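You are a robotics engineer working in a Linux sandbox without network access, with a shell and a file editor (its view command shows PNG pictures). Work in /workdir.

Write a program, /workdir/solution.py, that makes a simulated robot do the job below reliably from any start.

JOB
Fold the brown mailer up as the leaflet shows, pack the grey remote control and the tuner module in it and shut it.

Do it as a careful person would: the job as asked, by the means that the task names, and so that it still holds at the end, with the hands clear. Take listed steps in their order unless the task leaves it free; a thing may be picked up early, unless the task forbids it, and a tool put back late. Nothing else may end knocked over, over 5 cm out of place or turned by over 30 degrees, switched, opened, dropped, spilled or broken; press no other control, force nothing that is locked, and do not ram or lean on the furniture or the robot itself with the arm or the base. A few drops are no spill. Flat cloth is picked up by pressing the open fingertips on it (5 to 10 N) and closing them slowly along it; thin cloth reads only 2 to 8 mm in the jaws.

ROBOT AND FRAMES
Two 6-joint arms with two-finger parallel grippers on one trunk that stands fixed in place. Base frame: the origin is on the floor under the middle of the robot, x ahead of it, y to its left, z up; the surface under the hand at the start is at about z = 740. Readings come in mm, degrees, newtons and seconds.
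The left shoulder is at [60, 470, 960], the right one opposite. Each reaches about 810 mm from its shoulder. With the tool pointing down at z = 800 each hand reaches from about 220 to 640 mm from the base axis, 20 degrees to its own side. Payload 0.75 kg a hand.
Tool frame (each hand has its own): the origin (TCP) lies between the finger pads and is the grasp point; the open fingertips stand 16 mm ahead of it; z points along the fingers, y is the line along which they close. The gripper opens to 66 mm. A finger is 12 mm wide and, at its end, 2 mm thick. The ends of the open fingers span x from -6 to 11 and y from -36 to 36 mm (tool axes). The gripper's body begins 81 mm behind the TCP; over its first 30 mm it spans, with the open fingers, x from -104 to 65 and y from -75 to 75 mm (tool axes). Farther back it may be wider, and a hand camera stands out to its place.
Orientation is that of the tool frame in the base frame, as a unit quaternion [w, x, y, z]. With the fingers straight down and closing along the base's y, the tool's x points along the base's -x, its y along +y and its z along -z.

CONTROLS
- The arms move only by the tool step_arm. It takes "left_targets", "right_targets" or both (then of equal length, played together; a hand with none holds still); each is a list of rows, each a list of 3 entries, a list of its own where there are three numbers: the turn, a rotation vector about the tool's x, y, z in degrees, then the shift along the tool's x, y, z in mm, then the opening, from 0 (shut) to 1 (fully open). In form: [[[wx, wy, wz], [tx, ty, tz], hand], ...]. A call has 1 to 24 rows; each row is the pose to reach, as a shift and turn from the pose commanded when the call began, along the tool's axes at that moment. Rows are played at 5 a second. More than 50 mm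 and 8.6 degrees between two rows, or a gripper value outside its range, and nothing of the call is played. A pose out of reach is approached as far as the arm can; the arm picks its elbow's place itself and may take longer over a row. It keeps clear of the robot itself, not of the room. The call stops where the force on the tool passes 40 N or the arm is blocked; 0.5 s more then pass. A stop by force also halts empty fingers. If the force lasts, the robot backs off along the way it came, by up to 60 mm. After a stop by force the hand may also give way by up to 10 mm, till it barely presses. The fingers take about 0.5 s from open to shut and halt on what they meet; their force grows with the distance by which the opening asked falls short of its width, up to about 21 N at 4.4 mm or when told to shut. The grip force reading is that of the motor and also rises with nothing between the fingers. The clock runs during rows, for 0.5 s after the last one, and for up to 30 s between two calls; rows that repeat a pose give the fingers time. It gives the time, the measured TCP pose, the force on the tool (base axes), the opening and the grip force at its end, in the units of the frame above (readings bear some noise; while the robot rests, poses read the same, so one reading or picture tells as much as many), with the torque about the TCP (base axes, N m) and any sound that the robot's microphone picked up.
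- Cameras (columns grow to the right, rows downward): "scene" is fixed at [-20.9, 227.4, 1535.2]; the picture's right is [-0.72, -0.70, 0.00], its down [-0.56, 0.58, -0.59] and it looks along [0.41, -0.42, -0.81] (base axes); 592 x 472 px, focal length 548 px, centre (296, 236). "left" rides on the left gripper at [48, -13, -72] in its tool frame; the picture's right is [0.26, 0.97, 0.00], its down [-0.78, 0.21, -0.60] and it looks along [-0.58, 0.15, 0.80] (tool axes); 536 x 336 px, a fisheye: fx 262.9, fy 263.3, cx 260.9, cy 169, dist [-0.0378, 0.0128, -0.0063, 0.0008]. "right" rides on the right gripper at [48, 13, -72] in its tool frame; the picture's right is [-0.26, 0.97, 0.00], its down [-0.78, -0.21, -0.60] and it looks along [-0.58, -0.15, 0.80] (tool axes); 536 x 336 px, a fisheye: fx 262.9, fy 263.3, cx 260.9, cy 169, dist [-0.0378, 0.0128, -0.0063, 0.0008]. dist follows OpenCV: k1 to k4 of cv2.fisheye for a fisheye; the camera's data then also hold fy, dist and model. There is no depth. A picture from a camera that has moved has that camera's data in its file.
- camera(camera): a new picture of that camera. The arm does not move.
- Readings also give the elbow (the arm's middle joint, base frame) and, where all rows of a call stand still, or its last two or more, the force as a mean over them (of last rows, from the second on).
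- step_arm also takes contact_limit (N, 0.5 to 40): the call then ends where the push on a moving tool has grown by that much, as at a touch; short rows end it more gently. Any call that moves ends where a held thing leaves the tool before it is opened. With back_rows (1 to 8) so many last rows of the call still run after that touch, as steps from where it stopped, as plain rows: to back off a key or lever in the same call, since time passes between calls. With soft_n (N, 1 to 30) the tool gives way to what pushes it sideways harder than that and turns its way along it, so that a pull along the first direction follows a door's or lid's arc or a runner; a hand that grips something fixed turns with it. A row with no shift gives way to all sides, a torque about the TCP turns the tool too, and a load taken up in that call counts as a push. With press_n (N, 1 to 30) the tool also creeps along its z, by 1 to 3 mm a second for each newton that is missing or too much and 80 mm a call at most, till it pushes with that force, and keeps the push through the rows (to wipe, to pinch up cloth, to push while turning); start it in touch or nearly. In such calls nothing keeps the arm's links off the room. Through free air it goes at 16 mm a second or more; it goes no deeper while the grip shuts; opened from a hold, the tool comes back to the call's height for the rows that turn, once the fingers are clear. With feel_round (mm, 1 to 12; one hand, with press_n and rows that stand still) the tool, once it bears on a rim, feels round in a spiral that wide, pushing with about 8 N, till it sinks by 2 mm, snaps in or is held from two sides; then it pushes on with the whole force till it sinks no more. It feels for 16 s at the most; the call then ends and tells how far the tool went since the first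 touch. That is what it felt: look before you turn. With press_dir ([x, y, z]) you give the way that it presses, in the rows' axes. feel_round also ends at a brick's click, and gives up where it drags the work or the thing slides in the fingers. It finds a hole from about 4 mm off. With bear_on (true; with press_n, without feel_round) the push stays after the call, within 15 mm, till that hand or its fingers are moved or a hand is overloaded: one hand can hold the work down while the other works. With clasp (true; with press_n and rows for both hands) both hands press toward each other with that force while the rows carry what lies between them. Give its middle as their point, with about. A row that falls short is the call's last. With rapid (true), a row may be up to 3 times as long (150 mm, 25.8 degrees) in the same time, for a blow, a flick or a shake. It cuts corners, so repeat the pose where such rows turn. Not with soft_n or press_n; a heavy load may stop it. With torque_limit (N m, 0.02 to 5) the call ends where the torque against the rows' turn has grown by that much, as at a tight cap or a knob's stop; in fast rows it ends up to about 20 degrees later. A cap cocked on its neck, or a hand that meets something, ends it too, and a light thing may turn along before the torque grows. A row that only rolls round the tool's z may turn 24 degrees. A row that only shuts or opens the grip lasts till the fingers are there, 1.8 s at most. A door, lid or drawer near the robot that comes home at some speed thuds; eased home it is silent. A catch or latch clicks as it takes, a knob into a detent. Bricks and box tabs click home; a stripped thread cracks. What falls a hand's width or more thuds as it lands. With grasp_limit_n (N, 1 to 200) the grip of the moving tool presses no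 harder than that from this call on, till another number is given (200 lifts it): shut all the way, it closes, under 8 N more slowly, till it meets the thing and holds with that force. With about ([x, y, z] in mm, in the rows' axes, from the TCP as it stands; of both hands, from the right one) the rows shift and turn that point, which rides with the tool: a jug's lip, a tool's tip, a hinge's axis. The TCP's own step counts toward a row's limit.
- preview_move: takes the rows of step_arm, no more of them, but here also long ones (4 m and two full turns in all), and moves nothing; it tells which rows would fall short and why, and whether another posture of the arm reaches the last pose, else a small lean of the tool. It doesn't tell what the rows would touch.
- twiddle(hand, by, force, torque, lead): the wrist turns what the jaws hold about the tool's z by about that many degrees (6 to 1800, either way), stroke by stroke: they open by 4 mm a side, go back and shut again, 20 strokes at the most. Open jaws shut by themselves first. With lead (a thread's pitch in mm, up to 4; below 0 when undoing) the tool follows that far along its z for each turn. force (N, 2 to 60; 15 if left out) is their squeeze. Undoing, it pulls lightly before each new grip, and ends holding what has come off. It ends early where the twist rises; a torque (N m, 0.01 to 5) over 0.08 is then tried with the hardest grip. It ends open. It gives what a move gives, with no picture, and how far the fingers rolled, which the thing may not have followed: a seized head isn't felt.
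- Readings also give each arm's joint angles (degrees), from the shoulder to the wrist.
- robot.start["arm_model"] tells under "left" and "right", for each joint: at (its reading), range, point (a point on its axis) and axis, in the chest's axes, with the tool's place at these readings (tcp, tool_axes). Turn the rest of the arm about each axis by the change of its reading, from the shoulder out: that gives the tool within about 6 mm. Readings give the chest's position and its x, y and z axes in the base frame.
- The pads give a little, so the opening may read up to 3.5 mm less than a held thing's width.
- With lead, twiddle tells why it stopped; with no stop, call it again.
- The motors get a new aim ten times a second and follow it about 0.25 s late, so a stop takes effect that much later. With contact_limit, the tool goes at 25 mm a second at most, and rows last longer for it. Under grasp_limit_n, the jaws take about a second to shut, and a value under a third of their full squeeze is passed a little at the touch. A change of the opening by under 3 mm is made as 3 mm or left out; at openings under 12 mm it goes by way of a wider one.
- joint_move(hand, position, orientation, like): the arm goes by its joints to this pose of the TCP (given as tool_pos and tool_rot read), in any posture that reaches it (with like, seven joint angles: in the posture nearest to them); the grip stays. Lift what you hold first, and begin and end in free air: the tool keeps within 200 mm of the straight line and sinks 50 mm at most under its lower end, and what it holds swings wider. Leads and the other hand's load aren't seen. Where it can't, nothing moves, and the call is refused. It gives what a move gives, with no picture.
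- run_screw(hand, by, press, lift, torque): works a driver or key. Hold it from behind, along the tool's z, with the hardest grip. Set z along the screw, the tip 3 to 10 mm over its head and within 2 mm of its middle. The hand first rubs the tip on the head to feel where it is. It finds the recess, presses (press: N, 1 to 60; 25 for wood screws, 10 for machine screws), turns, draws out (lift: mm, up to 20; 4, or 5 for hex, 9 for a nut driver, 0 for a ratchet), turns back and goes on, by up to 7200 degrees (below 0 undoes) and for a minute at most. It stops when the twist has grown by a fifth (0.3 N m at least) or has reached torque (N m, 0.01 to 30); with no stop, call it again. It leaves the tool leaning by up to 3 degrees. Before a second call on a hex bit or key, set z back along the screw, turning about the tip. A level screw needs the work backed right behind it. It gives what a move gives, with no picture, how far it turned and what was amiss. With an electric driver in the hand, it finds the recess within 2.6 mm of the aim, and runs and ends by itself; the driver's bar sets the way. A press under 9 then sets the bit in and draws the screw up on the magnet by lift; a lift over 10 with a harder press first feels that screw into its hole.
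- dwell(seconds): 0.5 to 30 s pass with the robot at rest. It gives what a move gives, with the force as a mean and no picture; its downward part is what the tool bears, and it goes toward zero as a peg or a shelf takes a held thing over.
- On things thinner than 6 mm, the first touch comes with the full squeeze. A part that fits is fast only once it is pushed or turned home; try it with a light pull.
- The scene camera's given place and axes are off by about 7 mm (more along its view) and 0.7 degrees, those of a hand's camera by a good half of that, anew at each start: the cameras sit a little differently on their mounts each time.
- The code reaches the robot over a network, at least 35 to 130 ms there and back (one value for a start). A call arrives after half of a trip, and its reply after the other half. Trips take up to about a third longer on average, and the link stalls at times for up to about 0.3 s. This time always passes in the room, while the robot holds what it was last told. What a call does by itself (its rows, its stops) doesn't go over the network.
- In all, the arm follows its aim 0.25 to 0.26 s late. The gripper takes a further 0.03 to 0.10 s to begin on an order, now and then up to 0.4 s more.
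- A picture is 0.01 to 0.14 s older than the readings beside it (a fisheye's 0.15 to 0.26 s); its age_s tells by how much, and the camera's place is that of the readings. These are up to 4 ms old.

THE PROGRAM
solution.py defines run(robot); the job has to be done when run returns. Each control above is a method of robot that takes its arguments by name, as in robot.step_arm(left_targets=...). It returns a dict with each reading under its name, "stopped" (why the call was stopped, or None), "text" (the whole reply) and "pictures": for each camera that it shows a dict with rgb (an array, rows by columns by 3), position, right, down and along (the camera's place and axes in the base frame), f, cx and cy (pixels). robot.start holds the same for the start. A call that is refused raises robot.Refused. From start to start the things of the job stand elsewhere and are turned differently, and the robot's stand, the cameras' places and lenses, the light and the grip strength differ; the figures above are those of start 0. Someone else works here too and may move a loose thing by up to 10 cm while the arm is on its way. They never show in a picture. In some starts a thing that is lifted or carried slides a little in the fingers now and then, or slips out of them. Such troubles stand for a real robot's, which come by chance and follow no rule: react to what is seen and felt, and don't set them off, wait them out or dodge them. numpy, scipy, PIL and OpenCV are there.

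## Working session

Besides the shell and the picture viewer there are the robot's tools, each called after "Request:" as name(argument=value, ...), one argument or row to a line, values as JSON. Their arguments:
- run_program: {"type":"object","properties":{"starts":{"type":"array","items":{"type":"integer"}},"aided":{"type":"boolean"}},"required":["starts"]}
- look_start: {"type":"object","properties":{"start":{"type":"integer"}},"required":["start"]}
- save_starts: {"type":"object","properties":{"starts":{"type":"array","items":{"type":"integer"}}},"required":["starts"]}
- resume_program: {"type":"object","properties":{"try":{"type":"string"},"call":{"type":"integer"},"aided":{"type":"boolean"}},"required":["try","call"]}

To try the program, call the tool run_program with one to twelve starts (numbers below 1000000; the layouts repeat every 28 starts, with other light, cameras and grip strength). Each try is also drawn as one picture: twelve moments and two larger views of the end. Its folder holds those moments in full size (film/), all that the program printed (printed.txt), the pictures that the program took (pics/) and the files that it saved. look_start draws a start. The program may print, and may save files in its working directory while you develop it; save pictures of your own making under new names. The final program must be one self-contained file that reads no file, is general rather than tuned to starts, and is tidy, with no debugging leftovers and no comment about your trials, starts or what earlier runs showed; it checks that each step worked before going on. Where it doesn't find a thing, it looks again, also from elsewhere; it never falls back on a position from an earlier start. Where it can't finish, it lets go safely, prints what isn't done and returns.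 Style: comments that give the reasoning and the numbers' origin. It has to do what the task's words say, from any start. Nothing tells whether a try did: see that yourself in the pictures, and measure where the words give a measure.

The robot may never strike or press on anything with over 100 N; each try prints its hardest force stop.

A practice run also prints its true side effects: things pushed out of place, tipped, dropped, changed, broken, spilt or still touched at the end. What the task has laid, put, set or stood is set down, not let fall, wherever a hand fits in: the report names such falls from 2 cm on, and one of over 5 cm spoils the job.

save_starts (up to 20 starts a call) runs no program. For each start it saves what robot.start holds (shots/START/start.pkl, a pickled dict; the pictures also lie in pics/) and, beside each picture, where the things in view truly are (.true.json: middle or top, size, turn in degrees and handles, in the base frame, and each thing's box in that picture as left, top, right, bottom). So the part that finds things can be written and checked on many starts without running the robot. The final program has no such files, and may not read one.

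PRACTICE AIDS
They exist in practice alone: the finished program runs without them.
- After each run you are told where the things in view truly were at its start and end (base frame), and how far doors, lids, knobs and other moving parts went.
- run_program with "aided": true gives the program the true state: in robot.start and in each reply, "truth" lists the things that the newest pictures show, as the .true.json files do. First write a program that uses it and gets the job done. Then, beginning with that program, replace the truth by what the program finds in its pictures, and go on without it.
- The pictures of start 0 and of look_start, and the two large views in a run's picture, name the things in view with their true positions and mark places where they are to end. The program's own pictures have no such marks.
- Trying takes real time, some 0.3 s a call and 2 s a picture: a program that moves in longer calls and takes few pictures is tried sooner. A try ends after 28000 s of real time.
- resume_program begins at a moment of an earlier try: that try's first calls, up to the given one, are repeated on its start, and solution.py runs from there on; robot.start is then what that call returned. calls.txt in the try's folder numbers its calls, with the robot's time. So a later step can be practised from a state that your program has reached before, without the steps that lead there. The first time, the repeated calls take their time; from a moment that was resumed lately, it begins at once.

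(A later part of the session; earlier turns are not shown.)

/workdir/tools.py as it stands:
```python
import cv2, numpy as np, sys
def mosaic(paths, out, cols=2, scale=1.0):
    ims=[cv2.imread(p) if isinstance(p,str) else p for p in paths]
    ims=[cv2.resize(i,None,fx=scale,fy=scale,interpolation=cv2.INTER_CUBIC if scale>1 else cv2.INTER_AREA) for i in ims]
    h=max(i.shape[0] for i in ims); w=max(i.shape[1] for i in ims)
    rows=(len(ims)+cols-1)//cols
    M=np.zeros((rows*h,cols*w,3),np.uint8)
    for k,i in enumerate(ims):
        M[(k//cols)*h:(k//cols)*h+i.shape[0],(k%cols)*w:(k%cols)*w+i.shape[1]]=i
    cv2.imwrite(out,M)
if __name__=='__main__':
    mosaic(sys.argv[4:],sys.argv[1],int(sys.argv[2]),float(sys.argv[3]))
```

```bash
cd /workdir && cat src/e_bench.py src/g_fold.py
```

```text
# --------------------------------------------------------------------- keeping track of the mailer

# Hand poses for pictures: the fingertips' x, y and z from the mailer, heading, pitch and roll.
# The first is the usual one, from which the whole mailer is in view. Calibration takes poses
# like those of the work, because the errors of the readings change with the posture.
OVERVIEWS = ((-70, 60, 200, -15, 88, 0), (-40, 150, 190, -60, 80, 0))
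FIRST_SIGHTS = ((0, 90, 200, -20, 90, 0), (20, 70, 140, -40, 75, 70), (0, 150, 130, -90, 60, 0),
                (60, 120, 120, -100, 65, -70))
CLOSE_SIGHTS = (OVERVIEWS[0], (-60, 100, 100, -20, 70, 30), (0, 20, 100, -60, 60, 90), (0, 150, 100, -90, 60, 0),
                (60, 120, 100, -110, 60, -70), (60, 80, 110, -70, 85, -80), (0, 20, 100, -60, 60, -90), OVERVIEWS[1])

# A picture of the flat blank: the joint readings, the camera's pose from the blank, how well that
# is known, and the number of the place where the blank lay.
Sighting = namedtuple('Sighting', 'arm joints weights camera sureness place')


class Bench(Rig):
    """The robot, and what it knows of the mailer: its pose B and its crease angles."""

    def __init__(self, robot):
        super().__init__(robot)
        self.B, self.angles = None, dict.fromkeys(list(PANELS)[1:], 0.0)
        self.sightings, self.places = [], []
        self.goods = {}         # name: pose, while it lies on the table
        self.mat = self.area = self.room = self.left_edge = None        # see map_table

    def at(self, arm, point, R, grip=0.0, finger=0, force=(0, 0, 0)):
        """The row that puts the fingertips at a point; all in the mailer's frame, mirrored for the right hand.

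        With finger 1 or -1 it is the tip of the finger on that side of the tool's y.
        """
        R = arm.mirror @ R @ arm.mirror
        tip = TIP + finger * arm.sign * grip * OPEN / 2 * Y_AXIS
        return Row(self.B @ pose(arm.mirror @ point - R @ tip, R), grip, self.B[:3, :3] @ arm.mirror @ force)

    def tip(self, arm):
        """Where the fingertips are, in the terms of at()."""
        return arm.mirror @ apply(inv(self.B) @ arm.tool(), TIP)

    def find_blank(self):
        """Roughly; the scene camera is asked first, as it is less far off than the hands."""
        for height in (0, 90):
            self.play({arm: arm.swing(Row(pose((330, (330 - height) * arm.sign, 1000 + height),
                                               aim(-20 * arm.sign, 90)), 1.0)) for arm in self.arms})
            for arm in (None, *self.arms):
                score, self.B = find_blank(self.look(arm))
                if score > .55:
                    return
        raise Trouble('the flat mailer was not found')

    def calibrate(self, sights):
        """Learn the errors of both arms' readings from pictures of the flat blank.

        The left hand looks first and last, so if someone moves the blank meanwhile, the pictures
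        disagree. Then they are dropped and taken again.
        """
        for _ in range(3):
            before = len(self.sightings), [arm.errors for arm in self.arms]
            self.places.append(self.B)
            if all(self.sight_blank(arm, some) for arm, some in
                   ((self.left, sights), (self.right, sights), (self.left, sights[:1]))):
                return
            del self.sightings[before[0]:], self.places[-1]
            self.left.errors, self.right.errors = before[1]
            self.find_blank()
        raise Trouble('the arms could not be calibrated on the blank')

    def sight_blank(self, arm, sights):
        """Take pictures from these poses; tells whether most were good and agree with all before."""
        good, misfit = 0, 0.0
        for x, y, z, heading, pitch, roll in sights:
            R = arm.mirror @ aim(heading, pitch, roll) @ arm.mirror
            poses = [pose(self.B[:3, 3] + arm.mirror @ (x, y + nearer, z) - R @ TIP, R) for nearer in (0, 40, 80, 120)]
            self.travel(arm, Row(max(poses, key=lambda T: min(arm.margin(T), 10)), 1.0), wait=1)
            camera, fit = fit_camera(self.look(arm), self.B, sum(s.arm is arm for s in self.sightings) < 3)
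            if fit.count > 60 and fit.share > .6:
                # Beside the picture's own error there is play in the joints: 0.4 mm and 0.12 degrees.
                spread = inv(fit.information) + np.diag(np.repeat((.4, .12), 3) ** 2)
                q = arm.solve(arm.reading)
                self.sightings.append(Sighting(arm, q, arm.weights(q), inv(self.B) @ camera,
                                               np.linalg.cholesky(inv(spread)).T, len(self.places) - 1))
                good, misfit = good + 1, self.fit_errors()
        self.park(arm)
        return good > len(sights) / 2 and misfit < 6

    def fit_errors(self):
        """Fit the errors and the blank's places to all sightings; returns the worst one's misfit."""
        n = len(ERROR_SIZES)

        def unpack(x):
            return ({self.left: x[:n], self.right: x[n:2 * n]},
                    [B @ planar(d) for B, d in zip(self.places, x[2 * n:].reshape(-1, 3))])

        def misfits(x):
            errors, places = unpack(x * sizes)
            return np.concatenate([x] + [
                s.sureness @ to_six(inv(places[s.place] @ s.camera) @ s.arm.true_pose(s.joints, errors[s.arm], s.weights)
                                    @ s.arm.mount @ from_six(errors[s.arm][12:18])) for s in self.sightings])

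        sizes = np.r_[ERROR_SIZES, ERROR_SIZES, (40, 40, 6) * len(self.places)]
        start = np.r_[self.left.errors, self.right.errors, (0, 0, 0) * len(self.places)] / sizes
        result = least_squares(misfits, start, loss='soft_l1', f_scale=2, max_nfev=8)
        errors, self.places = unpack(result.x * sizes)
        self.B = self.places[-1]
        for arm in self.arms:
            arm.errors = errors[arm]
            arm.order = arm.order._replace(row=arm.row._replace(pose=arm.pose_at(arm.order.joints)))
        return norm(result.fun[len(sizes):].reshape(-1, 6), axis=1).max() / np.sqrt(6)

    def survey(self, arm, scans=None, sights=OVERVIEWS):
        """Measure the mailer's pose and creases anew; scans gives angles to try for doubtful creases."""
        for x, y, z, *angles in sights:
            self.travel(arm, self.at(arm, (x, y, z), aim(*angles), 1.0), wait=1)
            view = self.look(arm)
            if self.measure(view, self.B, scans) or self.measure(view, scan_place(view, self.B, self.angles), scans):
                return view
        raise Trouble('the mailer does not look as it should')

    def measure(self, view, B, scans):
        """Fit the mailer to a view, and keep the result if most of the silhouette agrees."""
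        # A crease that has not been worked springs back flat; a worked one may rest some degrees off.
        loose = {name: 5 if abs(angle) > 5 else 1 for name, angle in self.angles.items()}
        angles = self.angles
        for _ in range(2):
            for name, choices in (scans or {}).items():
                angles = {**angles, name: scan_crease(view, B, angles, name, choices)}
                loose[name] = 8
            B, angles, fit = fit_mailer(view, B, angles, loose)
        if fit.count < 60 or fit.share < .5:
            return False
        self.B, self.angles = B, {name: angle if loose[name] > 1 else 0.0 for name, angle in angles.items()}
        return True


# -------------------------------------------------------------------------------- folding the tray
# A crease of this card springs back fully from 12 degrees, and from more to about 0.58 of the
# excess. So a flap that is to stay upright is first folded nearly double.

HOLD = 12       # N on the floor panel: far more than it takes to bend a crease (2 to 3 N)


def hold_floor(bench, arm, x=0, pitch=60):
    R = aim(-90, pitch, 180)
    bench.travel(arm, bench.at(arm, (x, 42, 85), R))
    bench.go(arm, bench.at(arm, (x, 42, 10), R), mm=15)
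    bench.trace(arm, [bench.at(arm, (x, 42, 4), R, force=(0, 0, -HOLD * k)) for k in (.2, .4, .7, 1)])


def let_go(bench, arm):
    bench.press(arm, .6 * HOLD, .3 * HOLD, 0)
    bench.rise(arm, 80)


def slide_tray(bench, arm, x, y):
    """Slide the mailer by the wall that the hand holds, and set it square."""
    goal = on_table(x, y, 0)
    bench.go(arm, Row(goal @ inv(bench.B) @ arm.row.pose, 0.0, -Z_AXIS), mm=5, deg=1.5, wait=1)
    bench.B = goal


def sole(R, finger):
    """How far the lowest corner of a fingertip lies under the middle of its inner edge."""
    return -min((R @ (x, finger * y, 0))[2] for x in (-5.5, 5.5) for y in (0, 2))


def beside(bench, arm, x, y, z, pitch, grip=1.0, force=(0, 0, 0)):
    """The row for the outer finger's tip at a side flap; its jaws close across the flap's edge."""
    R = aim(-90, pitch, -90)
    return bench.at(arm, (x, y, z + sole(R, 1)), R, grip, 1, force)


def pry_up(bench, arm, x, edge, length, squeeze, top, depth):
    """Lift a side flap off the table by its edge.

    No finger fits under flat card. So the outer pad stands on the table, the jaws press it against
    the edge with a set force, and it rises, taking the edge along by friction. The inner finger
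    stays in the air, and the other hand takes up the push.
    """
    holder, hinge = bench.other(arm), edge - length

    def row(y, z, angle=0.0, share=0.0, grip=1.0):
        c, s = cos_sin(angle)
        return beside(bench, arm, x, y, z, 81, force=.75 * squeeze * share * vec(0, -c, -s))._replace(grip=grip)

    def braced(shares):
        push = row(edge, 0, share=1 - 4 / squeeze).force
        return [holder.row._replace(force=-HOLD * Z_AXIS - k * push) for k in shares]

    bench.travel(arm, row(edge + 7, 80))
    bench.go(arm, row(edge + 7, 5), mm=15)
    bench.go(arm, row(edge + 7, -depth), row(edge + 2, -depth), mm=2)
    bench.play({arm: [row(edge, -depth, 0, k, 0.0) for k in (.3, .6, 1)], holder: braced((.3, .6, 1))},
               grasp_limit_n=squeeze)
    arc = [(hinge + length * cos_sin(a)[0], length * cos_sin(a)[1], a) for a in range(1, top + 1)]
    bench.trace(arm, [row(*place, 1, 0.0) for place in arc])
    y, z, _ = arc[-1]
    bench.play({arm: [row(y, z + 1, top, .5), row(y + 5, z + 3)], holder: braced((.5, 0))}, grasp_limit_n=200)
    bench.go(arm, row(edge + 7, z + 3), mm=15)


def crease_ear(bench, arm, end, depth):
    """Leave an ear upright; end is 1 for the back wall's and -1 for the front wall's."""
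    name = f'{arm.name} {"back" if end > 0 else "front"} ear'
    if bench.angles[name] < 15:
        pry_up(bench, arm, 82 * end, 143, 53, 4, 53, depth)
    else:
        bench.travel(arm, beside(bench, arm, 82 * end, 150, 80, 80))

    def row(y, z, angle=0):
        # The hand stands upright at the front, where the deck is near; at the back it leans to reach.
        return beside(bench, arm, 82 * end, y, z, np.interp(angle, (80, 140), (65 if end > 0 else 80, 80)), .8)

    def under(angle):
        (c, s), r = cos_sin(angle), np.interp(angle, (10, 45), (48, 42))
        return row(EAR_Y + r * c + HALF * s, r * s - HALF * c, angle)

    bench.go(arm, row(149, 6), row(138, 7), *map(under, range(20, 161, 10)), mm=10, wait=2)
    bench.go(arm, row(80, 45, 160), row(100, 70, 160), row(100, 110, 160))
    bench.angles[name] = 86.0


def prepare_side(bench, arm):
    """Crease both ears of a side, and bend its inner wall so that a finger fits under it later."""
    holder, inner = bench.other(arm), f'{arm.name} inner'
    ears = {1: f'{arm.name} back ear', -1: f'{arm.name} front ear'}
    bench.park(arm)
    hold_floor(bench, holder)
    bench.survey(arm)
    for depth in (1.5, 3, 2, 4):        # mm by which the finger aims under the table's top
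        for end, ear in ears.items():
            if bench.angles[ear] < 75:
                crease_ear(bench, arm, end, depth)
        if bench.angles[inner] < 14:
            pry_up(bench, arm, -3, 221, 60, 9, 46, depth)
            bench.angles[inner] = 20.0
            bench.rise(arm, 80)
        bench.survey(arm, {inner: range(0, 45, 5), **dict.fromkeys(ears.values(), range(0, 101, 10))})
        if bench.angles[inner] >= 14 and all(bench.angles[ear] >= 75 for ear in ears.values()):
            return
    raise Trouble(f'the flaps on the {arm.name} could not be lifted')


def tilt_wall(bench, arm, end):
    """Bend the back (end 1) or front wall up by its ear, so that a finger fits under it later."""
    name, R, pinch = ('back', aim(0, 96), (36, 36)) if end > 0 else ('front', aim(0, 76), (30, 38))
    point = vec((WALL_X + pinch[0]) * end, EAR_Y + 1, HALF + pinch[1]) + 10 * R[:, 2]

    def row(angle, grip=0.0, over=0):
        T = turn_about((WALL_X * end, 0, HALF), -end * Y_AXIS, angle) @ pose(point, R)
        return bench.at(arm, T[:3, 3] + (0, 0, over), T[:3, :3], grip)

    for _ in range(3):
        now = bench.angles[name]
        bench.travel(arm, row(now, .4, 60))
        bench.go(arm, row(now, .4), mm=15, wait=1)
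        bench.grip(arm, 0.0, grasp_limit_n=200)
        # Beyond 54 degrees the hand's camera would meet the other ear.
        bench.trace(arm, map(row, [*np.arange(now, 54, 3), 54, 54, 49, 44, 39, 34]))
        bench.grip(arm, .3)
        bench.rise(arm, 70)
        bench.angles[name] = 15.0
        bench.survey(arm, {name: range(0, 41, 3)})
        if bench.angles[name] > 8:
            return
    raise Trouble(f'the {name} wall could not be lifted')


def raise_front(bench, arm):
    """Push the front wall upright with one finger, and end holding it between both."""
    def row(x, z, grip=1.0, upright=0.0, force=0.0):
        R = rot(X_AXIS, -15 * upright) @ aim(0, 84 + 6 * upright, -90)
        return bench.at(arm, (x, 44, z + sole(aim(0, 84, -90), 1)), R, grip, 1, (force, 0, 0))

    def under(angle, r, grip=1.0):
        c, s = cos_sin(angle)
        return row(-WALL_X - r * c - HALF * s, max(r * s - HALF * c, 0), grip, np.interp(angle, (30, 90), (0, 1)),
                   grip * np.interp(angle, (0, 30, 90), (1, 1.6, 2.5)))

    bench.travel(arm, row(-125, 80))
    bench.go(arm, row(-125, 4), mm=15, wait=1)
    bench.go(arm, row(-112, 4), mm=4)
    bench.trace(arm, [under(a, np.interp(a, (0, 50), (56, 46))) for a in (*range(6, 31, 3), *range(35, 91, 5))])
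    bench.trace(arm, [under(90, r, grip) for r, grip in ((43, .8), (40, .6), (38, .4), (36, .2), (36, 0), (36, 0))])
    bench.angles['front'] = 87.0


def astride(bench, arm, x, z, pitch, grip, y=EAR_Y + 1):
    """The row for fingers that reach in over the front wall, one on each side of a side wall."""
    R = aim(0, pitch, 180)
    return bench.at(arm, (x, y, z + sole(R, 0)), R, grip)


def prop_front(bench, arm):
    """Stand the open fingers astride the front ear: they pin the floor and keep the front wall up."""
    bench.travel(arm, astride(bench, arm, 0, 100, 56, .4))
    bench.go(arm, astride(bench, arm, 10, 35, 48, .4), astride(bench, arm, 23, 9, 44, .4), mm=12, wait=1)
    bench.go(arm, astride(bench, arm, 26, CARD, 44, .4), mm=3, wait=1)
    bench.press(arm, 3, 6, 10, 14)


def raise_back(bench, arm):
    """Raise the back wall by the lid's far end, where it takes least force, till its ear is in the other hand."""
    holder, start = bench.other(arm), bench.angles['back']

    def row(angle, inward, away=(0, 0, 0)):
        # The lower finger goes under the tuck from the side, and the hand rolls as the lid rises.
        share = np.interp(angle, (start, 90), (0, 1))
        point = vec(WALL_X + 200, 78.5, 0) + inward * vec(.33, -.82, -.47)
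        R = aim(-68 - 4 * share, 28, -62 + 52 * share)
        return bench.at(arm, apply(turn_about((WALL_X, 0, HALF), -Y_AXIS, angle), point) + away, R, 1.0, 1)

    bench.travel(arm, row(start - 3, -25, (0, 0, 60)))
    bench.go(arm, row(start - 3, 16, (0, 35, 0)), row(start - 3, 16), mm=12)
    # The lid's own crease gives by some degrees, so the push goes on to 96.
    bench.trace(arm, [row(a, np.interp(a, (start, start + 20), (16, 32))) for a in np.linspace(start, 96, 31)])
    bench.trace(holder, [holder.row._replace(grip=0.0, force=-10 * Z_AXIS)] * 3, grasp_limit_n=200)
    bench.go(arm, row(86, 32), row(86, -25), mm=10)
    bench.angles['back'] = 87.0


def at_side(bench, arm, y, z, pitch, width=0.0, force=(0, 0)):
    """The row for the inner finger's tip at a side wall, 22 mm ahead of its middle to miss the lid."""
    R = aim(-90, pitch, -90) @ rot(Y_AXIS, -12)
    return bench.at(arm, (-22, y, z), R, width / OPEN, -1, (0, *force))


def roll_side(bench, arm):
    """Raise an outer side wall, roll the inner wall over the ears, and press its tabs into their slots."""
    def row(*place, **more):
        return at_side(bench, arm, *place, **more)

    def raising(angle):
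        point = (SIDE_Y, HALF) + np.interp(angle, (25, 55, 80), (84, 78, 72)) * vec(*cos_sin(angle))
        return row(*point, np.interp(angle, (55, 88), (50, 76)), np.interp(angle, (45, 65), (0, 22)), cos_sin(angle + 95))

    def both(y, z, outer_y, outer_z, *force):
        return row(y, z, np.degrees(np.arctan2(outer_y - y, z - outer_z)), np.hypot(outer_y - y, z - outer_z), force)

    bench.travel(arm, row(232, 45, 50))
    bench.go(arm, row(226, 10, 50), mm=12, wait=1)
    bench.go(arm, *(row(*p, 50) for p in ((214, 10), (209, 21), (201, 31), (186, 31), (171, 34))), mm=4)
    bench.trace(arm, map(raising, (*range(25, 46, 2), *range(48, 91, 3))))
    tips = vec((93, 73.5, 114.5, 68, -1, 0), (91, 73, 112.5, 67.5, -1.5, -4), (88.5, 71.5, 110, 66, -2, -8), (86, 68, 107.5, 62.5, -2, -10),
               (84, 64, 105, 58, -2, -10), (78, 55, 100, 50, -1, -4),
               (68, 40, 98, 40, 0, 0), (65, 29, 96, 33, 0, 0), (73, 28.5, 95, 32, 0, 0), (80, 30.5, 95, 32, 0, 0),
               (87, 33, 95, 32, 0, 0))
    for a, b in zip(tips, tips[1:]):
        bench.trace(arm, [both(*p) for p in np.linspace(a, b, 5)[1:]])
    bench.trace(arm, [row(90.5, 32, pitch) for pitch in (83, 83, 86, 90, 90)])
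    # Sliding down the pinched wall draws the tabs to their slots.
    for heights in ((31, 30, 28, 26), (24, 22, 20, 18)):
        bench.trace(arm, [row(90.5, z, 90, force=(0, -min(12, 3 * (32 - z)))) for z in heights], grasp_limit_n=14)
    bench.trace(arm, [Row(arm.tool() @ pose((0, 0, -3)), .4)] * 3, grasp_limit_n=200)
    bench.rise(arm, 60)
    bench.go(arm, row(89, 80, 90), wait=3)
    bench.go(arm, row(89, 69, 90), mm=4, wait=1)
    bench.trace(arm, [row(89, 65, 90, force=(0, -force)) for force in (3, 6, 9, 12, 15, 18, 20, 20)])
    bench.rise(arm, 30)


def lock_side(bench, arm):
    bench.clicks = 0
    roll_side(bench, arm)
    if bench.clicks < 2:
        raise Trouble(f'the tabs of the {arm.name} wall did not click home')
    bench.angles.update({f'{arm.name} {part}': 90.0 for part in ('outer', 'top', 'inner', 'front ear', 'back ear')})


def prepare_left(bench):
    prepare_side(bench, bench.left)
    bench.park(bench.left)
    let_go(bench, bench.right)


def prepare_right(bench):
    prepare_side(bench, bench.right)


def tilt_walls(bench):
    tilt_wall(bench, bench.right, 1)
    if bench.B[0, 3] < WORK_X - 7:
        # With the lid off the table there is room under the leaning leaflet.
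        let_go(bench, bench.left)
        slide_blank(bench, on_table(WORK_X, WORK_Y, 0))
        hold_floor(bench, bench.left)
    tilt_wall(bench, bench.right, -1)
    let_go(bench, bench.left)


def raise_walls(bench):
    left, right = bench.arms
    hold_floor(bench, left, 22, 66)
    bench.survey(right)
    raise_front(bench, right)
    let_go(bench, left)
    bench.survey(left, {'front': range(10, 101, 10)}, OVERVIEWS[::-1])
    prop_front(bench, left)
    bench.grip(right, .3)
    bench.rise(right, 70)


def raise_lid(bench):
    right = bench.right
    bench.survey(right, {'front': range(10, 101, 10)}, OVERVIEWS[::-1])
    raise_back(bench, right)
    bench.survey(right, {'back': range(10, 101, 10)}, OVERVIEWS[::-1])


def lock_right(bench):
    lock_side(bench, bench.right)


def lock_left(bench):
    left, right = bench.arms
    bench.go(left, Row(left.row.pose, .4), wait=2)
    bench.rise(left, 90)
    bench.go(left, astride(bench, left, -10, 130, 60, .4))
    bench.park(left)
    bench.survey(right)
    bench.travel(right, astride(bench, right, -6, 100, 58, .45, 89))
    bench.go(right, astride(bench, right, 6, 40, 53, .45, 89), astride(bench, right, 18, 9, 50, .45, 89), mm=12, wait=1)
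    # The left hand's body will reach 363 mm out, and the neighbour's things begin 35 mm beyond the mat.
    aside = max(bench.left_edge - 335, -70)
    if aside < WORK_Y - 5:
        bench.grip(right, 0.0, grasp_limit_n=200)
        slide_tray(bench, right, WORK_X, aside)
        bench.go(right, astride(bench, right, 18, 9, 50, .45, 89), wait=2)
    bench.go(right, astride(bench, right, 18, CARD, 50, .45, 89), mm=3, wait=1)
    bench.press(right, 3, 6, 10, 14)
    bench.grip(right, 0.0, grasp_limit_n=200)
    bench.survey(left, None, OVERVIEWS[::-1])
    lock_side(bench, left)
    bench.park(left)
    bench.press(right, 8, 4, 1)
    slide_tray(bench, right, WORK_X, WORK_Y)
    bench.go(right, Row(right.row.pose, .45), wait=2)
    bench.go(right, astride(bench, right, 6, 40, 53, .45, 89), astride(bench, right, -6, 110, 58, .45, 89), mm=15)
```

```bash
cd /workdir && cat src/probe.py; grep -nE "MARK|shut_lid" runs/078_start25/say.txt | tail -30 | cut -c1-220; ls runs | tail; ls runs/078_start25 runs/078_start25/film
```

```text
# ============================ development probe (not part of the final program)
import pickle, copy, inspect, traceback, time, os
np.set_printoptions(precision=1, suppress=True, linewidth=250)
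TN = {n: 'brown mailer ' + {'front': 'front wall', 'back': 'back wall', 'lid': 'lid', 'tuck': 'tuck flap'}.get(
    n, n.replace('outer', 'outer wall').replace('top', 'wall top').replace('inner', 'inner wall').replace('wing', 'lid wing')) for n in list(PANELS)[1:]}
def short(n): return ''.join(w[0] for w in n.split()[:-1]) + n.split()[-1][:3] if ' ' in n else n
class Spy:
    def __init__(s, robot):
        s.robot, s.start, s.Refused = robot, robot.start, robot.Refused
        s.n = 0; s.ang = {}; s.B = None; s.things = {}; s.lines = []; s.log = []; s.states = {}; s.shown = {}; s.last = robot.start; s.t0 = time.time(); s.note(robot.start)
    def note(s, r):
        T = r.get('truth')
        if T:
            T = {t['name']: t for t in (T['things'] if isinstance(T, dict) else T)}; s.things.update(T)
            s.ang.update({n: T[k]['now'] for n, k in TN.items() if k in T}); m = T.get('brown mailer')
            if m: s.B = on_table(*m['centre'][:2], m['yaw'] + 90)
        return r
    def call(s, f, k):
        r = s.note(getattr(s.robot, f)(**k)); s.n += 1
        if f != 'camera': s.last = r
        if r.get('stopped'): s.say('STOP', r['stopped'][:90])
        if r.get('heard'): s.say('HEARD', r['heard'])
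        for key in r:
            if 'out of reach' in key: s.say('REACH', key[:6], str(r[key])[:150])
        return r
    def step_arm(s, **k): return s.call('step_arm', k)
    def camera(s, **k): return s.call('camera', k)
    def dwell(s, **k): return s.call('dwell', k)
    def say(s, *a): s.lines.append(f'#{s.n} ' + ' '.join(str(np.round(x, 1)) if isinstance(x, (np.ndarray, float)) else str(x) for x in a))
    def changes(s):
        now = {k: round(v) for k, v in s.ang.items()}; out = ' '.join(f'{short(k)}={v}' for k, v in now.items() if abs(v - s.shown.get(k, 0)) > 1)
        s.shown.update({k: v for k, v in now.items() if abs(v - s.shown.get(k, 0)) > 1})
        if s.B is not None:
            b = vec(*s.B[:2, 3], yaw_of(s.B)).round().astype(int)
            if abs(b - s.shown.get('B', 0)).max() > 1: s.shown['B'] = b; out += f' B{b}'
        return out
def caller():
    skip = ('caller', 'play', 'trace', 'go', 'travel', 'grip', 'press', 'rise', 'park', 'carry', 'look', 'survey', 'measure', 'wrapped', '<genexpr>', '<listcomp>')
    f = inspect.currentframe()
    while f.f_code.co_name in skip: f = f.f_back
    return f'{f.f_code.co_name}:{f.f_lineno - f.f_code.co_firstlineno}'
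def wrap(cls, name):
    def deco(g):
        f = cls[name] if isinstance(cls, dict) else getattr(cls, name)
        def wrapped(*a, **k): return g(f, *a, **k)
        cls.__setitem__(name, wrapped) if isinstance(cls, dict) else setattr(cls, name, wrapped)
    return deco
@wrap(Rig, 'play')
def play(f, b, paths, *a, **k):
    s = b.robot
    if hasattr(type(s.robot), 'check'): s.robot.check(b, b.orders_for(paths), caller())
    try: return f(b, paths, *a, **k)
    finally:
        arm = list(paths)[0]
        if b.B is not None: s.say('.', caller(), arm.name[0], b.tip(arm), 'F', (arm.mirror @ b.B[:3, :3].T @ s.last[arm.name + '_ft_force']).round().astype(int), 'w', arm.width, s.changes())
@wrap(Rig, 'look')
def look(f, b, arm=None):
    s = b.robot; v = f(b, arm); v.arm = arm
    s.log.append(dict(n=s.n, cam=arm.name if arm else 'scene', by=caller(), picture=v.picture, camera=v.camera, seen=v.seen > 0, B=b.B, angles=dict(b.angles), tB=s.B, tang=dict(s.ang), things={k: t for k, t in s.things.items() if 'mailer' not in k}, goods=dict(b.goods)))
    return v
def off(s, B): return None if s.B is None else vec(*(inv(s.B) @ B)[:2, 3], yaw_of(inv(s.B) @ B))
FITS = []
@wrap(Fit, '__init__')
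def fit_init(f, self, *a): f(self, *a); FITS.append(self)
def fit_says(): x = FITS[-1]; return f'n{x.count} s{x.share:.2f} e{x.error:.2f}'
@wrap(Bench, 'measure')
def measure(f, b, view, B, scans):
    ok = f(b, view, B, scans); s = b.robot; s.log[-1].update(fitB=b.B, fit=dict(b.angles), ok=ok, scans=scans)
    s.say('SURVEY', caller(), view.arm.name[0], ok, fit_says(), 'B', vec(*b.B[:2, 3], yaw_of(b.B)).round(), 'off', off(s, b.B), ' '.join(f'{short(k)}={v:.0f}/{s.ang.get(k, -99):.0f}' for k, v in b.angles.items() if (abs(v - s.ang.get(k, v)) > 5 or k in (scans or ()))))
    return ok
@wrap(Bench, 'fit_errors')
def fit_errors(f, b): m = f(b); b.robot.say('. cal', b.sightings[-1].arm.name[0], fit_says(), 'misfit', m, 'off', off(b.robot, b.B)); return m
@wrap(globals(), 'fit_block')
def _fit_block(f, view, T, size):
    R, fit = f(view, T, size); s = SPY[0]; t = s.things.get('tuner module' if size[0] == 40 else 'grey remote control')
    s.say('BLOCK', caller(), fit_says(), vec(*R[:2, 3], yaw_of(R)).round(), 'off', t and vec(*(R[:2, 3] - t['centre'][:2]), (yaw_of(R) - t['yaw'] + 90) % 180 - 90)); return R, fit
@wrap(globals(), 'find_block')
def _find_block(f, view, size, *a):
    sc, T = f(view, size, *a); SPY[0].say('. find', size[1], f'{sc:.2f}', vec(*T[:2, 3], yaw_of(T)).round()); return sc, T
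@wrap(globals(), 'map_table')
def _map_table(f, b, v): f(b, v); b.robot.say('MAP room', b.room, 'edge', b.left_edge)
@wrap(globals(), 'free_spot')
def _free_spot(f, b, *a): r = f(b, *a); b.robot.say('SPOT', a[0], vec(*r)); return r
SPY = []
def freeze(b):
    return dict(B=b.B, angles=dict(b.angles), goods=dict(b.goods), places=list(b.places), sightings=[(x.arm.name, *x[1:]) for x in b.sightings], more={k: v for k, v in vars(b).items() if k not in ('robot', 'arms', 'left', 'right', 'sightings', 'B', 'angles', 'goods', 'places')},
                arms=[(a.errors, tuple(a.order.row), tuple(a.order[1:])) for a in b.arms], spy=(b.robot.n, dict(b.robot.ang), b.robot.B, dict(b.robot.things)), last={k: v for k, v in b.robot.last.items() if k != 'pictures'})
def thaw(b, st):
    b.B, b.angles, b.goods, b.places = st['B'], dict(st['angles']), dict(st['goods']), list(st['places']); vars(b).update(st['more'])
    b.sightings = [Sighting(getattr(b, x[0]), *x[1:]) for x in st['sightings']]
    for a, (e, row, rest) in zip(b.arms, st['arms']): a.errors = e; a.order = Order(Row(*row), *rest)
    s = b.robot; s.n, s.ang, s.B, s.things = st['spy']
def run(robot):
    s = Spy(robot); SPY[:] = [s]; b = Bench(s); names = [f.__name__ for f in STEPS]; first = 0
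    try:
        if RESUME:
            import glob
            thaw(b, pickle.load(open(glob.glob(f'/workdir/runs/{RESUME[0]}/states.pkl')[0], 'rb'))[RESUME[1]]); first = names.index(RESUME[1]) + 1
        if hasattr(type(robot), 'prepare'): first = robot.prepare(b, names, first)
        for f in STEPS[first:]:
            f(b); s.states[f.__name__] = freeze(b); s.say('MARK', f.__name__, 't', s.last.get('t'), f'real {time.time() - s.t0:.0f}', s.changes())
            if f.__name__ == UNTIL: break
        print('ok')
    except Exception as e:
        s.say('FAIL', [f'{x.name}:{x.lineno}' for x in traceback.extract_tb(e.__traceback__) if x.name != 'wrapped'][1:], repr(e)); print(s.lines[-1][-150:])
    finally:
        open('say.txt', 'w').write('\n'.join(s.lines) + '\n'); pickle.dump(s.log, open('log.pkl', 'wb')); pickle.dump(s.states, open('states.pkl', 'wb'))
22:#23 MARK set_up t 42.0 real 19 
110:#114 MARK make_room t 205.2 real 95 
148:#156 MARK prepare_left t 301.4 real 142 
193:#206 MARK prepare_right t 418.4 real 194 
224:#237 MARK tilt_walls t 483.1 real 221 
245:#258 MARK raise_walls t 524.6 real 242 
255:#269 MARK raise_lid t 551.9 real 257 
278:#291 MARK lock_right t 593.3 real 280 
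319:#333 MARK lock_left t 671.9 real 320 
364:#375 MARK pack_tuner t 743.9 real 350 
384:#392 MARK pack_remote t 779.3 real 364 
410:#420 MARK crease_right t 854.4 real 401 
429:#439 MARK crease_left t 902.9 real 425 
430:#440 . shut_lid:31 r [ 71.5 211.1 226.1] F [ 8 -5  1] w 65.7 
431:#441 . shut_lid:32 r [ 58.1  10.2 203.7] F [ 9 -9  1] w 65.7 lid=2 tuck=58
432:#442 . shut_lid:34 r [ 23.   10.9 167.4] F [-6  6  2] w 65.7 back=91 lid=18 tuck=82
433:#443 . shut_lid:34 r [  6.1  11.6 133.7] F [-8  5  2] w 65.9 lid=31 tuck=98
435:#445 . shut_lid:35 r [ -5.6   5.8 125.8] F [ 3 -3  0] w 39.5 lid=41 B[377   5   1]
436:#446 . shut_lid:37 r [-26.6   5.6 103. ] F [ 3 -8 -2] w 39.1 lid=60 tuck=85 B[379   6   1]
437:#447 . shut_lid:37 r [-31.7   6.5  84.9] F [-2 -1  4] w 39.0 lid=70 tuck=78 B[386   6   2]
438:#448 . shut_lid:37 r [-33.6   7.3  73.6] F [ 0 -1  4] w 39.0 lid=76 B[388   6   2]
439:#449 . shut_lid:39 r [-35.2  13.3  67.8] F [-2  6  2] w 39.1 lid=85 tuck=57 B[390   4   3]
440:#450 . shut_lid:39 r [-37.8  11.   75.3] F [-4  7 15] w 56.4 lid=87 tuck=40 B[393   6   3]
441:#451 . shut_lid:40 r [-37.8  11.4  74.2] F [-3  1 20] w 56.0 tuck=34
442:#452 . shut_lid:41 r [-43.7  12.3 120.7] F [ 0  0 -5] w 56.8 lid=62 tuck=44 B[388   2   2]
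443:#453 . shut_lid:43 r [-69.6  61.7 197. ] F [ 1  0 -4] w 65.9 lid=52
444:#454 SURVEY shut_lid:43 r True n160 s0.94 e0.16 B [382.   1.   2.] off [-5.4 -0.5  0.2] front=85/91 lid=36/52 tuck=90/45
445:#454 FAIL ['shut_lid:1588'] Trouble('the lid did not stay shut')
075_start10
076_start10
077_start25
077_start8
078_start25
078_start8
079_start8
080_start8
081_start8
082_start8
runs/078_start25:
calls.txt
film
film.png
log.pkl
pics
printed.txt
say.txt
solution.py
states.pkl

runs/078_start25/film:
00_0s.png
01_35s.png
02_71s.png
03_110s.png
04_165s.png
05_235s.png
06_294s.png
07_408s.png
08_561s.png
09_693s.png
10_812s.png
11_935s.png
```

```bash
cd /workdir && cat sv.py; sed -n 410,436p runs/078_start25/say.txt | cut -c1-200; tail -16 runs/078_start25/calls.txt | cut -c1-200; ls exp* old* 2>/dev/null; ls
```

```text
"""sv.py run[_start] calls... : sheet of logged views with overlays (yellow: estimate, red: truth)"""
import sys,glob,pickle,os
exec(''.join(open(f).read() for f in sorted(glob.glob('/workdir/src/[a-c]_*.py'))))
from tools import mosaic
np.set_printoptions(precision=1,suppress=True,linewidth=200)
def rd(r): 
    n,_,s=str(r).partition('_'); return sorted(glob.glob(f'/workdir/runs/{int(n):03d}_start{s or "*"}'))[0]
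def load(r): return pickle.load(open(rd(r)+'/log.pkl','rb'))
def view(e):
    v=View(e['picture'],e['camera']); m=e['seen'].astype(np.float32)*v.seen; v.seen=m
    for k in('mat','card','grey','card_only','ground','green'): setattr(v,k,getattr(v,k)*m)
    return v
def draw(im,v,faces,col,k):
    for f in faces:
        if (apply(inv(v.camera),f)[:,2]>3).all(): cv2.polylines(im,[(((v.project(f)+.5)*k-.5)*16).astype(np.int32)],True,col,1,cv2.LINE_AA,4)
def image(e,mode='o',k=1):
    v=view(e); im=np.clip(e['picture']['rgb'][...,::-1].astype(float)**.8*3.2,0,255).astype(np.uint8)
    if 'c' in mode: im=(np.dstack([v.grey,v.mat+v.grey*.6,v.card])*255).clip(0,255).astype(np.uint8)
    im=cv2.resize(im,None,fx=k,fy=k,interpolation=cv2.INTER_CUBIC if k>1 else cv2.INTER_AREA)
    if 't' in mode and e['tB'] is not None: draw(im,v,mailer_faces(e['tB'],e['tang'])[1::2],(0,0,255),k)
    if 'o' in mode and e['B'] is not None: draw(im,v,mailer_faces(e.get('fitB',e['B']),e.get('fit',e['angles']))[1::2],(0,255,255),k)
    cv2.putText(im,f"{e['n']}{e['cam'][0]}",(3,14),0,.5,(0,255,255),1); return im
if __name__=='__main__':
    ims=[]; mode=os.environ.get('M','o'); k=float(os.environ.get('K',1))
    for a in sys.argv[1:]:
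        r,_,c=a.partition(':'); L=load(r); ims+=[image(e,mode,k) for e in L if not c or str(e['n']) in c.split(',')]
    mosaic(ims,'/workdir/v/a.png',int(os.environ.get('C',3)),1)
#420 MARK crease_right t 854.4 real 401 
#421 . hold_front:2 r [-74.3 221.1  99.6] F [ 1 -1  2] w 30.0 
#422 . hold_front:3 r [-53.8  31.6  34.5] F [ 0 -3  3] w 30.0 
#423 . hold_front:4 r [-54.3  31.5  34.1] F [ 1 -3  8] w 1.7 
#424 . slide_tray:3 r [-54.3  31.6  34.2] F [ 1 -4  6] w 1.7 
#425 . crease_left:5 r [-54.3  30.8  34.1] F [ 3 -8  9] w 1.7 
#426 . crease_left:6 l [-43.9 148.9 187.4] F [-5  6 -1] w 65.7 
#427 SURVEY crease_left:6 l True n174 s0.65 e0.15 B [361.   1.   0.] off [-6.2  0.2 -0.7] front=85/90 tuck=40/52
#428 . crease_wing:14 l [111.  212.2 169. ] F [1 0 2] w 65.7 
#429 . crease_wing:15 l [109.6 124.4 118.1] F [-7  3  4] w 65.7 
#431 . crease_wing:16 l [ 66.7  53.  120. ] F [-8  7  3] w 65.9 lid=-2 lwin=140
#432 . crease_wing:17 l [ 53.2  48.6 115.8] F [ 5 -3  1] w 6.5 lid=0 lwin=172
#433 . crease_wing:18 l [ 49.9 179.8 117.3] F [ 6 -1 -6] w 65.5 lwin=94
#434 . crease_left:8 l [-33.9 328.2 241.6] F [ 0  0 -5] w 65.5  B[367  -1   0]
#435 . free_front:1 r [-55.8  33.2  34. ] F [ 1 -2  3] w 1.7 
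#436 . free_front:2 r [-55.7  32.9  33.9] F [ 2 -2  2] w 26.8 
#437 . free_front:3 r [-71.4 220.2  98.2] F [ 5 -4 -2] w 26.8 
#438 . crease_left:10 r [-69.9  61.7 195.6] F [-4  9 -2] w 65.7 
#439 SURVEY crease_left:10 r True n176 s0.94 e0.17 B [362.  -1.   0.] off [-5.4  0.4  0.4] tuck=42/52 lwin=90/94
#439 MARK crease_left t 902.9 real 425 
#440 . shut_lid:31 r [ 71.5 211.1 226.1] F [ 8 -5  1] w 65.7 
#441 . shut_lid:32 r [ 58.1  10.2 203.7] F [ 9 -9  1] w 65.7 lid=2 tuck=58
#442 . shut_lid:34 r [ 23.   10.9 167.4] F [-6  6  2] w 65.7 back=91 lid=18 tuck=82
#443 . shut_lid:34 r [  6.1  11.6 133.7] F [-8  5  2] w 65.9 lid=31 tuck=98
#444 STOP stopped in row 9 (right hand): the held thing left the tool; the commanded pose is now the
#445 . shut_lid:35 r [ -5.6   5.8 125.8] F [ 3 -3  0] w 39.5 lid=41 B[377   5   1]
#446 . shut_lid:37 r [-26.6   5.6 103. ] F [ 3 -8 -2] w 39.1 lid=60 tuck=85 B[379   6   1]
439 902.9 s camera
440 906.9 s step_arm
441 910.9 s step_arm
442 913.0 s step_arm
443 915.0 s step_arm
444 917.7 s step_arm
445 918.5 s step_arm
446 920.4 s step_arm
447 922.5 s step_arm
448 923.9 s step_arm
449 926.0 s step_arm
450 928.7 s step_arm
451 930.0 s step_arm
452 931.2 s step_arm
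453 934.6 s step_arm
454 934.7 s camera
__pycache__
an1.py
an2.py
an3.py
cam0.py
clear.py
dev
dq.py
dry.py
dry2.py
dv.py
mk.sh
pics
pv.py
rs.sh
runs
shots
side.py
solution.py
src
srch.py
st.py
start0
sv.py
tg.py
tg2.py
tm.py
tools.py
top.py
tr.py
v
```

View /workdir/runs/078_start25/film.png

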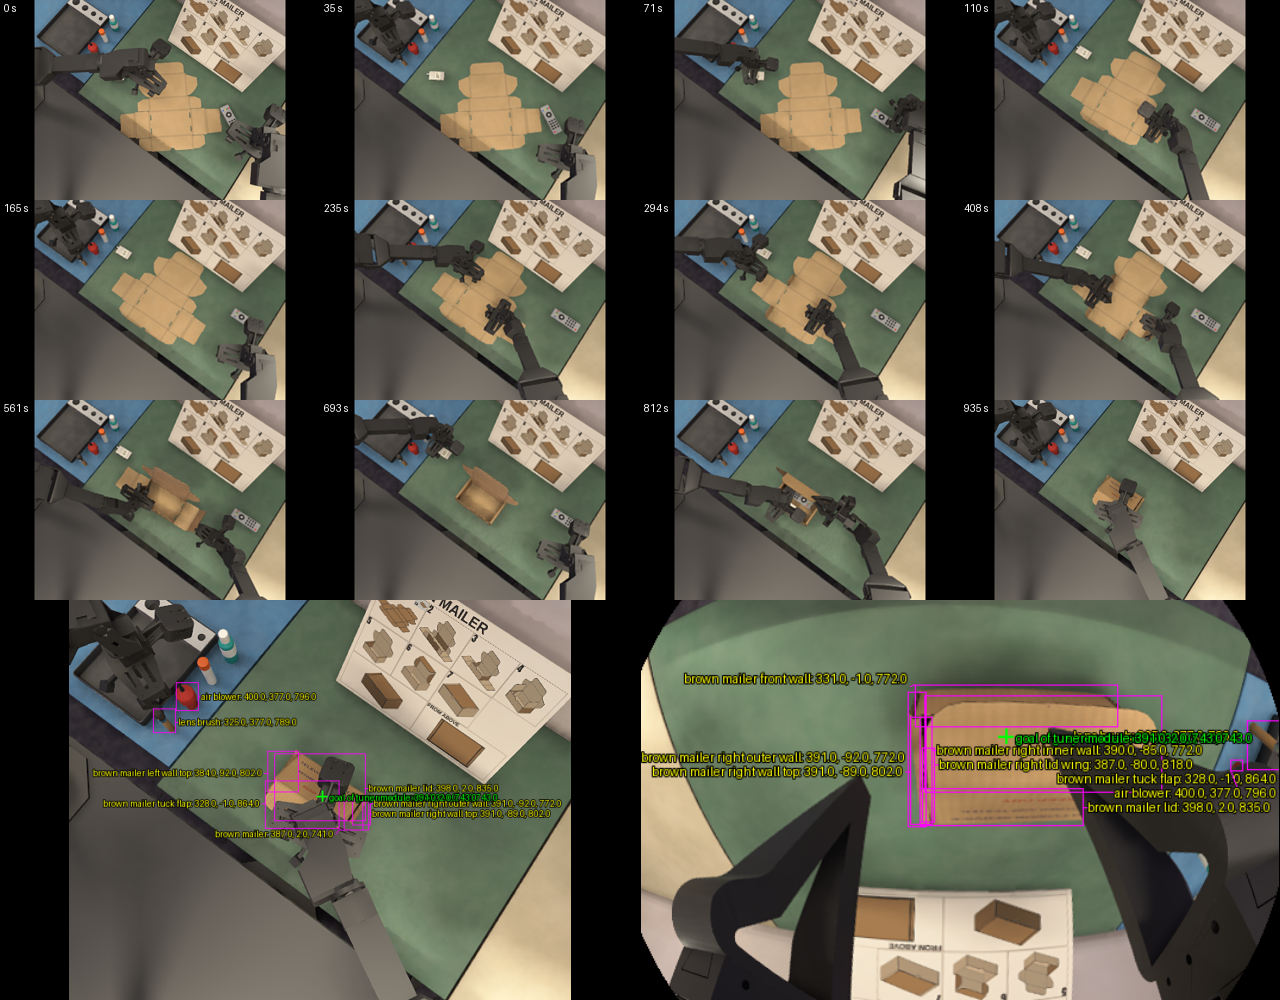

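```bash
cd /workdir && for d in runs/0[4-7]*; do n=$(grep -c "lid" $d/printed.txt 2>/dev/null); echo "$d $n $(wc -l < $d/calls.txt)"; done | awk '$2>0' | tr '\n' ';'; ls dev | tr '\n' ' '
```

```text
runs/044_start10 2 172;runs/045_start10 3 178;runs/073_start10 1 363;runs/078_start25 1 454;base.py bot.py e1.py e2.py e3.py e4.py e5.py e6.py e7.py e8.py e8b.py e9.py f1.py f2.py f3.py f4.py f5.py fit0.py hl.py m.py model.py 
```

```bash
cd /workdir && for d in runs/06[0-9]* runs/07[0-6]*; do echo "== $d $(wc -l < $d/calls.txt) $(ls $d | tr '\n' ' ' | sed 's/calls.txt//;s/film.png//;s/printed.txt//;s/solution.py//')"; done | cut -c1-120; tail -n 30 runs/07[1-6]*/*.txt | grep -vE "step_arm|camera" | cut -c1-190 | tail -90
```

```text
== runs/060_start10 256  film  log.pkl pics  say.txt  states.pkl 
== runs/061_start10 267  film  log.pkl pics  say.txt  states.pkl 
== runs/062_start10 266  film  log.pkl pics  say.txt  states.pkl 
== runs/063_start10 297  film  log.pkl pics  say.txt  states.pkl 
== runs/064_start10 301  film  log.pkl pics  say.txt  states.pkl 
== runs/065_start10 297  film  log.pkl pics  say.txt  states.pkl 
== runs/066_start10 304  film  log.pkl pics  say.txt  states.pkl 
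== runs/067_start10 347  film  log.pkl pics  say.txt  states.pkl 
== runs/068_start10 371  film  log.pkl pics  say.txt  states.pkl 
== runs/069_start10 350  film  log.pkl pics  say.txt  states.pkl 
== runs/070_start10 376  film  log.pkl pics  say.txt  states.pkl 
== runs/071_start10 384  film  log.pkl pics  say.txt  states.pkl 
== runs/072_start10 371  film  log.pkl pics  say.txt  states.pkl 
== runs/073_start10 363  film  log.pkl pics  say.txt  states.pkl 
== runs/074_start10 389  film  log.pkl pics  say.txt  states.pkl 
== runs/075_start10 386  film  log.pkl pics  say.txt  states.pkl 
== runs/076_start10 379  film  log.pkl pics  say.txt  states.pkl 
 [ 24.  98. 102.   1.] r #365 tip [-20.8  12.4 139.3] F [-9 -7  3] w 66.1 lid=22 tuck=112 B [364.   9.] 3
    r [ 40.2 -12.4  -5.2] [-47.  -12.7 -15.5] 0.1
STOP stopped in row 6 (right hand): the held thing left the tool; the commanded pose is now the measured one
clamp r #367 tip [-21.    9.5 125.6] F [1 2 2] w 43.4 lid=24 tuck=128 B [359.  11.] 3
    r [ 42.9 -11.7  -4.5] [-44.5 -11.4  -0.9] 1.5
 45 r #369 tip [-37.8   9.  102.9] F [6 6 1] w 43.7 lid=39 B [357.  12.] 3
    r [ 44.9 -12.4  -5.3] [-43.1 -12.5  -0.6] 2.3
 60 r #371 tip [-44.2   8.2  79.8] F [1 1 6] w 43.7 lid=54 tuck=129 B [357.  12.] 3
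    r [ 44.1 -11.5  -4.4] [-43.6 -11.8  -1.9] 3.2
 68 r #373 tip [-45.9   7.7  65.7] F [0 0 5] w 43.7 lid=64 tuck=128 B [357.  12.] 3
    r [ 42.4 -11.1  -3.6] [-44.1 -11.1  -2.9] 3.1
MARK tucked call 373
loose r #375 tip [-50.8   7.9  60.1] F [ 0 -1  9] w 54.9 lid=62 tuck=119 B [359.  12.] 3
    r [ 51.9 -11.2  -4.3] [-43.8 -11.3  -2.5] 0.1
off r #377 tip [-32.5  30.9 125.2] F [ 4  7 -4] w 55.7 front=89 lid=39 tuck=76 B [330.  -9.] 0
down r #379 tip [-19.1   1.6  88. ] F [ 4  2 16] w 42.0 innerL=87 topR=83 front=90 back=90 lid=23 tuck=101 B [264.   9.] -2
down r #380 tip [-23.9   1.   70.1] F [ 4  2 12] w 42.0 topL=92 back=87 lid=53 tuck=102 B [245.  11.] -3
pressed r #382 tip [-24.2   0.8  68.5] F [ 6  3 15] w 42.0 back=86 lid=55 tuck=101 B [244.  11.] -3
up r #384 tip [-37.4   2.6 115.1] F [-1  0 -7] w 41.7 back=89 lid=2 tuck=102 B [260.   8.] -3
MARK shut call 387
later r #388 tip [  5.  343.7 243.3] F [ 7  3 -1] w 41.7  B [ 296. -290.] -70

==> runs/075_start10/calls.txt <==
385 740.4 s dwell

==> runs/075_start10/printed.txt <==

==> runs/075_start10/say.txt <==
over r #362 tip [ 95.4   9.7 214. ] F [ 9 10  1] w 65.8 fearL=90 outerL=90 topL=93 innerL=86 fearR=90 outerR=90 topR=84 innerR=96 front=90 back=90 bearL=90 wingL=92 bearR=90 tuck=55 wingR=92
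 [10. 80. 86.  1.] r #364 tip [ -1.2  10.4 170.7] F [-8 -7  2] w 65.8 back=91 lid=13 tuck=82 B [362.   9.] 3
    r [ 27.7 -10.4  -5.2] [ -3.2 -10.4 -37.9] 0.1
 [ 24.  94. 102.   1.] r #366 tip [-21.2  10.2 145.1] F [-10  -7   5] w 66.1 lid=28 tuck=104 B [362.   9.] 3
    r [ 24.2 -10.2  -5.1] [-44.2 -10.2 -25.1] 0.1
STOP stopped in row 6 (right hand): the held thing left the tool; the commanded pose is now the measured one
clamp r #368 tip [-24.5   7.1 129.1] F [1 0 1] w 41.7 lid=34 tuck=112 B [367.  13.] 4
    r [ 29.8 -10.4  -4.6] [-34.3 -10.5  -1.9] 1.9
 45 r #370 tip [-41.8   6.8 104.3] F [4 6 1] w 41.7 lid=50 tuck=107 B [368.  13.] 4
    r [29.9 -9.7 -5.7] [-29.9 -10.1  -1.9] 2.6
 60 r #372 tip [-48.2   6.6  82.1] F [0 3 3] w 41.2 lid=62 tuck=105 B [369.  13.] 4
    r [30.2 -9.3 -5.8] [-26.6  -9.9  -2.6] 1.0
 68 r #374 tip [-49.9   6.4  67.2] F [0 1 4] w 41.4 lid=70 tuck=103 B [369.  13.] 4
    r [30.  -9.  -4.9] [-26.2  -9.8  -3.3] 1.7
MARK tucked call 374
 76 r #376 tip [-55.6  11.9  65.6] F [-3 -3  3] w 43.4 front=89 lid=80 tuck=98 B [370.  12.] 4
    r [ 14.5 -13.4  -9.8] [-31.1 -13.9  -3.8] 0.0
 90 r #378 tip [-66.7  10.9  81.5] F [-6 -8 16] w 57.1 topR=83 back=90 lid=84 tuck=95 B [371.  14.] 4
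    r [ -6.4 -14.1 -22.8] [-33.8 -14.6  -4.3] 0.0
pressed r #380 tip [-66.6  12.1  80.5] F [-3 -5 23] w 57.1  B [371.  14.] 4
    r [ -5.1 -15.3 -23. ] [-33.8 -14.5  -4.1] 0.0
up r #382 tip [-74.7  11.5 128.4] F [ 1  0 -5] w 58.2 lid=83 B [370.  12.] 4
    r [-52.7 -12.6 -30.5] [-22.9 -13.8 -47.8] 0.0
MARK shut call 384
later r #385 tip [-43.6 367.3 244.6] F [6 2 0] w 58.2  B [370.  12.] 4

==> runs/076_start10/calls.txt <==
378 728.2 s dwell

==> runs/076_start10/printed.txt <==

==> runs/076_start10/say.txt <==
wing 142 l #344 tip [ 29.7  52.6 125.1] F [-6  4  3] w 66.1 front=90 back=90 lid=-2 wingL=141 B [356.   0.] -1
flat l #346 tip [ 45.4  49.1 120.2] F [ 6 -3 -1] w 7.0 lid=1 wingL=172 B [356.   0.] -1
off l #348 tip [ 13.7 153.6 122.9] F [ 5 -3 -6] w 66.1 lid=-1 wingL=92 B [356.   0.] -1
free r #351 tip [-75.3 218.1  98.9] F [ 5  5 -1] w 26.0  B [356.  -1.] -1
MARK wings call 352
over r #355 tip [ 94.5   8.8 218.1] F [7 9 2] w 66.1 lid=0 tuck=52 B [356.  -1.] -1
 [10. 80. 86.  1.] r #357 tip [ -3.7  10.  171.2] F [-5 -5  2] w 65.8 back=91 lid=13 tuck=81 B [356.  -1.] -1
    r [ 30.3 -10.   -5.2] [ -2.2 -10.  -35.6] 0.0
 [ 22.  93. 102.   1.] r #359 tip [-21.   12.6 145.4] F [-8 -6  3] w 66.1 lid=21 tuck=104 B [356.  -1.] -1
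    r [ 37.8 -12.7  -5. ] [-41.6 -12.9 -16.9] 0.2
STOP stopped in row 10 (right hand): the held thing left the tool; the commanded pose is now the measured one
clamp r #361 tip [-12.    8.5 125.9] F [3 1 1] w 35.3 lid=18 tuck=139 B [348.   1.] -1
    r [ 44.6 -10.4  -5.1] [-43.5 -10.3   0.3] 1.8
 45 r #363 tip [-25.1   8.2 106.8] F [5 7 2] w 35.8 innerR=95 lid=30 tuck=142 wingR=12 B [345.   2.] -2
    r [ 50.3 -11.2  -4.9] [-43.2 -10.9   0. ] 3.0
 60 r #365 tip [-34.9   7.5  82.7] F [2 1 6] w 36.4 topR=92 innerR=88 lid=48 wingR=3 B [344.   2.] -2
    r [ 50.5 -10.7  -3.7] [-46.6 -10.3  -1.3] 3.7
 68 r #367 tip [-37.6   7.1  68.8] F [1 1 6] w 36.1 topR=94 innerR=86 lid=60 wingR=-5 B [344.   2.] -2
    r [ 48.9 -10.3  -3.4] [-47.7  -9.7  -1.8] 2.7
MARK tucked call 367
 76 r #369 tip [-52.1   9.7  71. ] F [-4 -6  7] w 42.0 lid=69 tuck=135 wingR=-12 B [344.   0.] -2
    r [ 29.7 -11.2  -4. ] [-50.9  -9.7  -2.6] 5.2
 90 r #371 tip [-70.4  10.3  74. ] F [-4 -6 12] w 60.5 innerR=85 front=89 lid=89 tuck=91 wingR=-26 B [346.  -1.] -1
    r [-11.4 -10.1  -4.8] [-55.2  -9.   -4.8] 0.4
pressed r #373 tip [-69.4  11.9  72.9] F [ 0  2 12] w 59.6 outerR=89 B [347.  -1.] -1
    r [-10.4 -11.7  -4.8] [-54.3  -9.7  -4.5] 0.1
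up r #375 tip [-73.3  11.3 126.5] F [-1  0 -5] w 60.2 outerR=90 lid=61 tuck=104 wingR=-7 B [345.  -3.] -2
    r [ -6.9 -10.2 -22.1] [-33.2  -9.1 -22.3] 0.0
MARK shut call 377
later l #378 tip [-23.5 364.3 245.3] F [0 1 0] w 66.1  B [345.  -3.] -2
```

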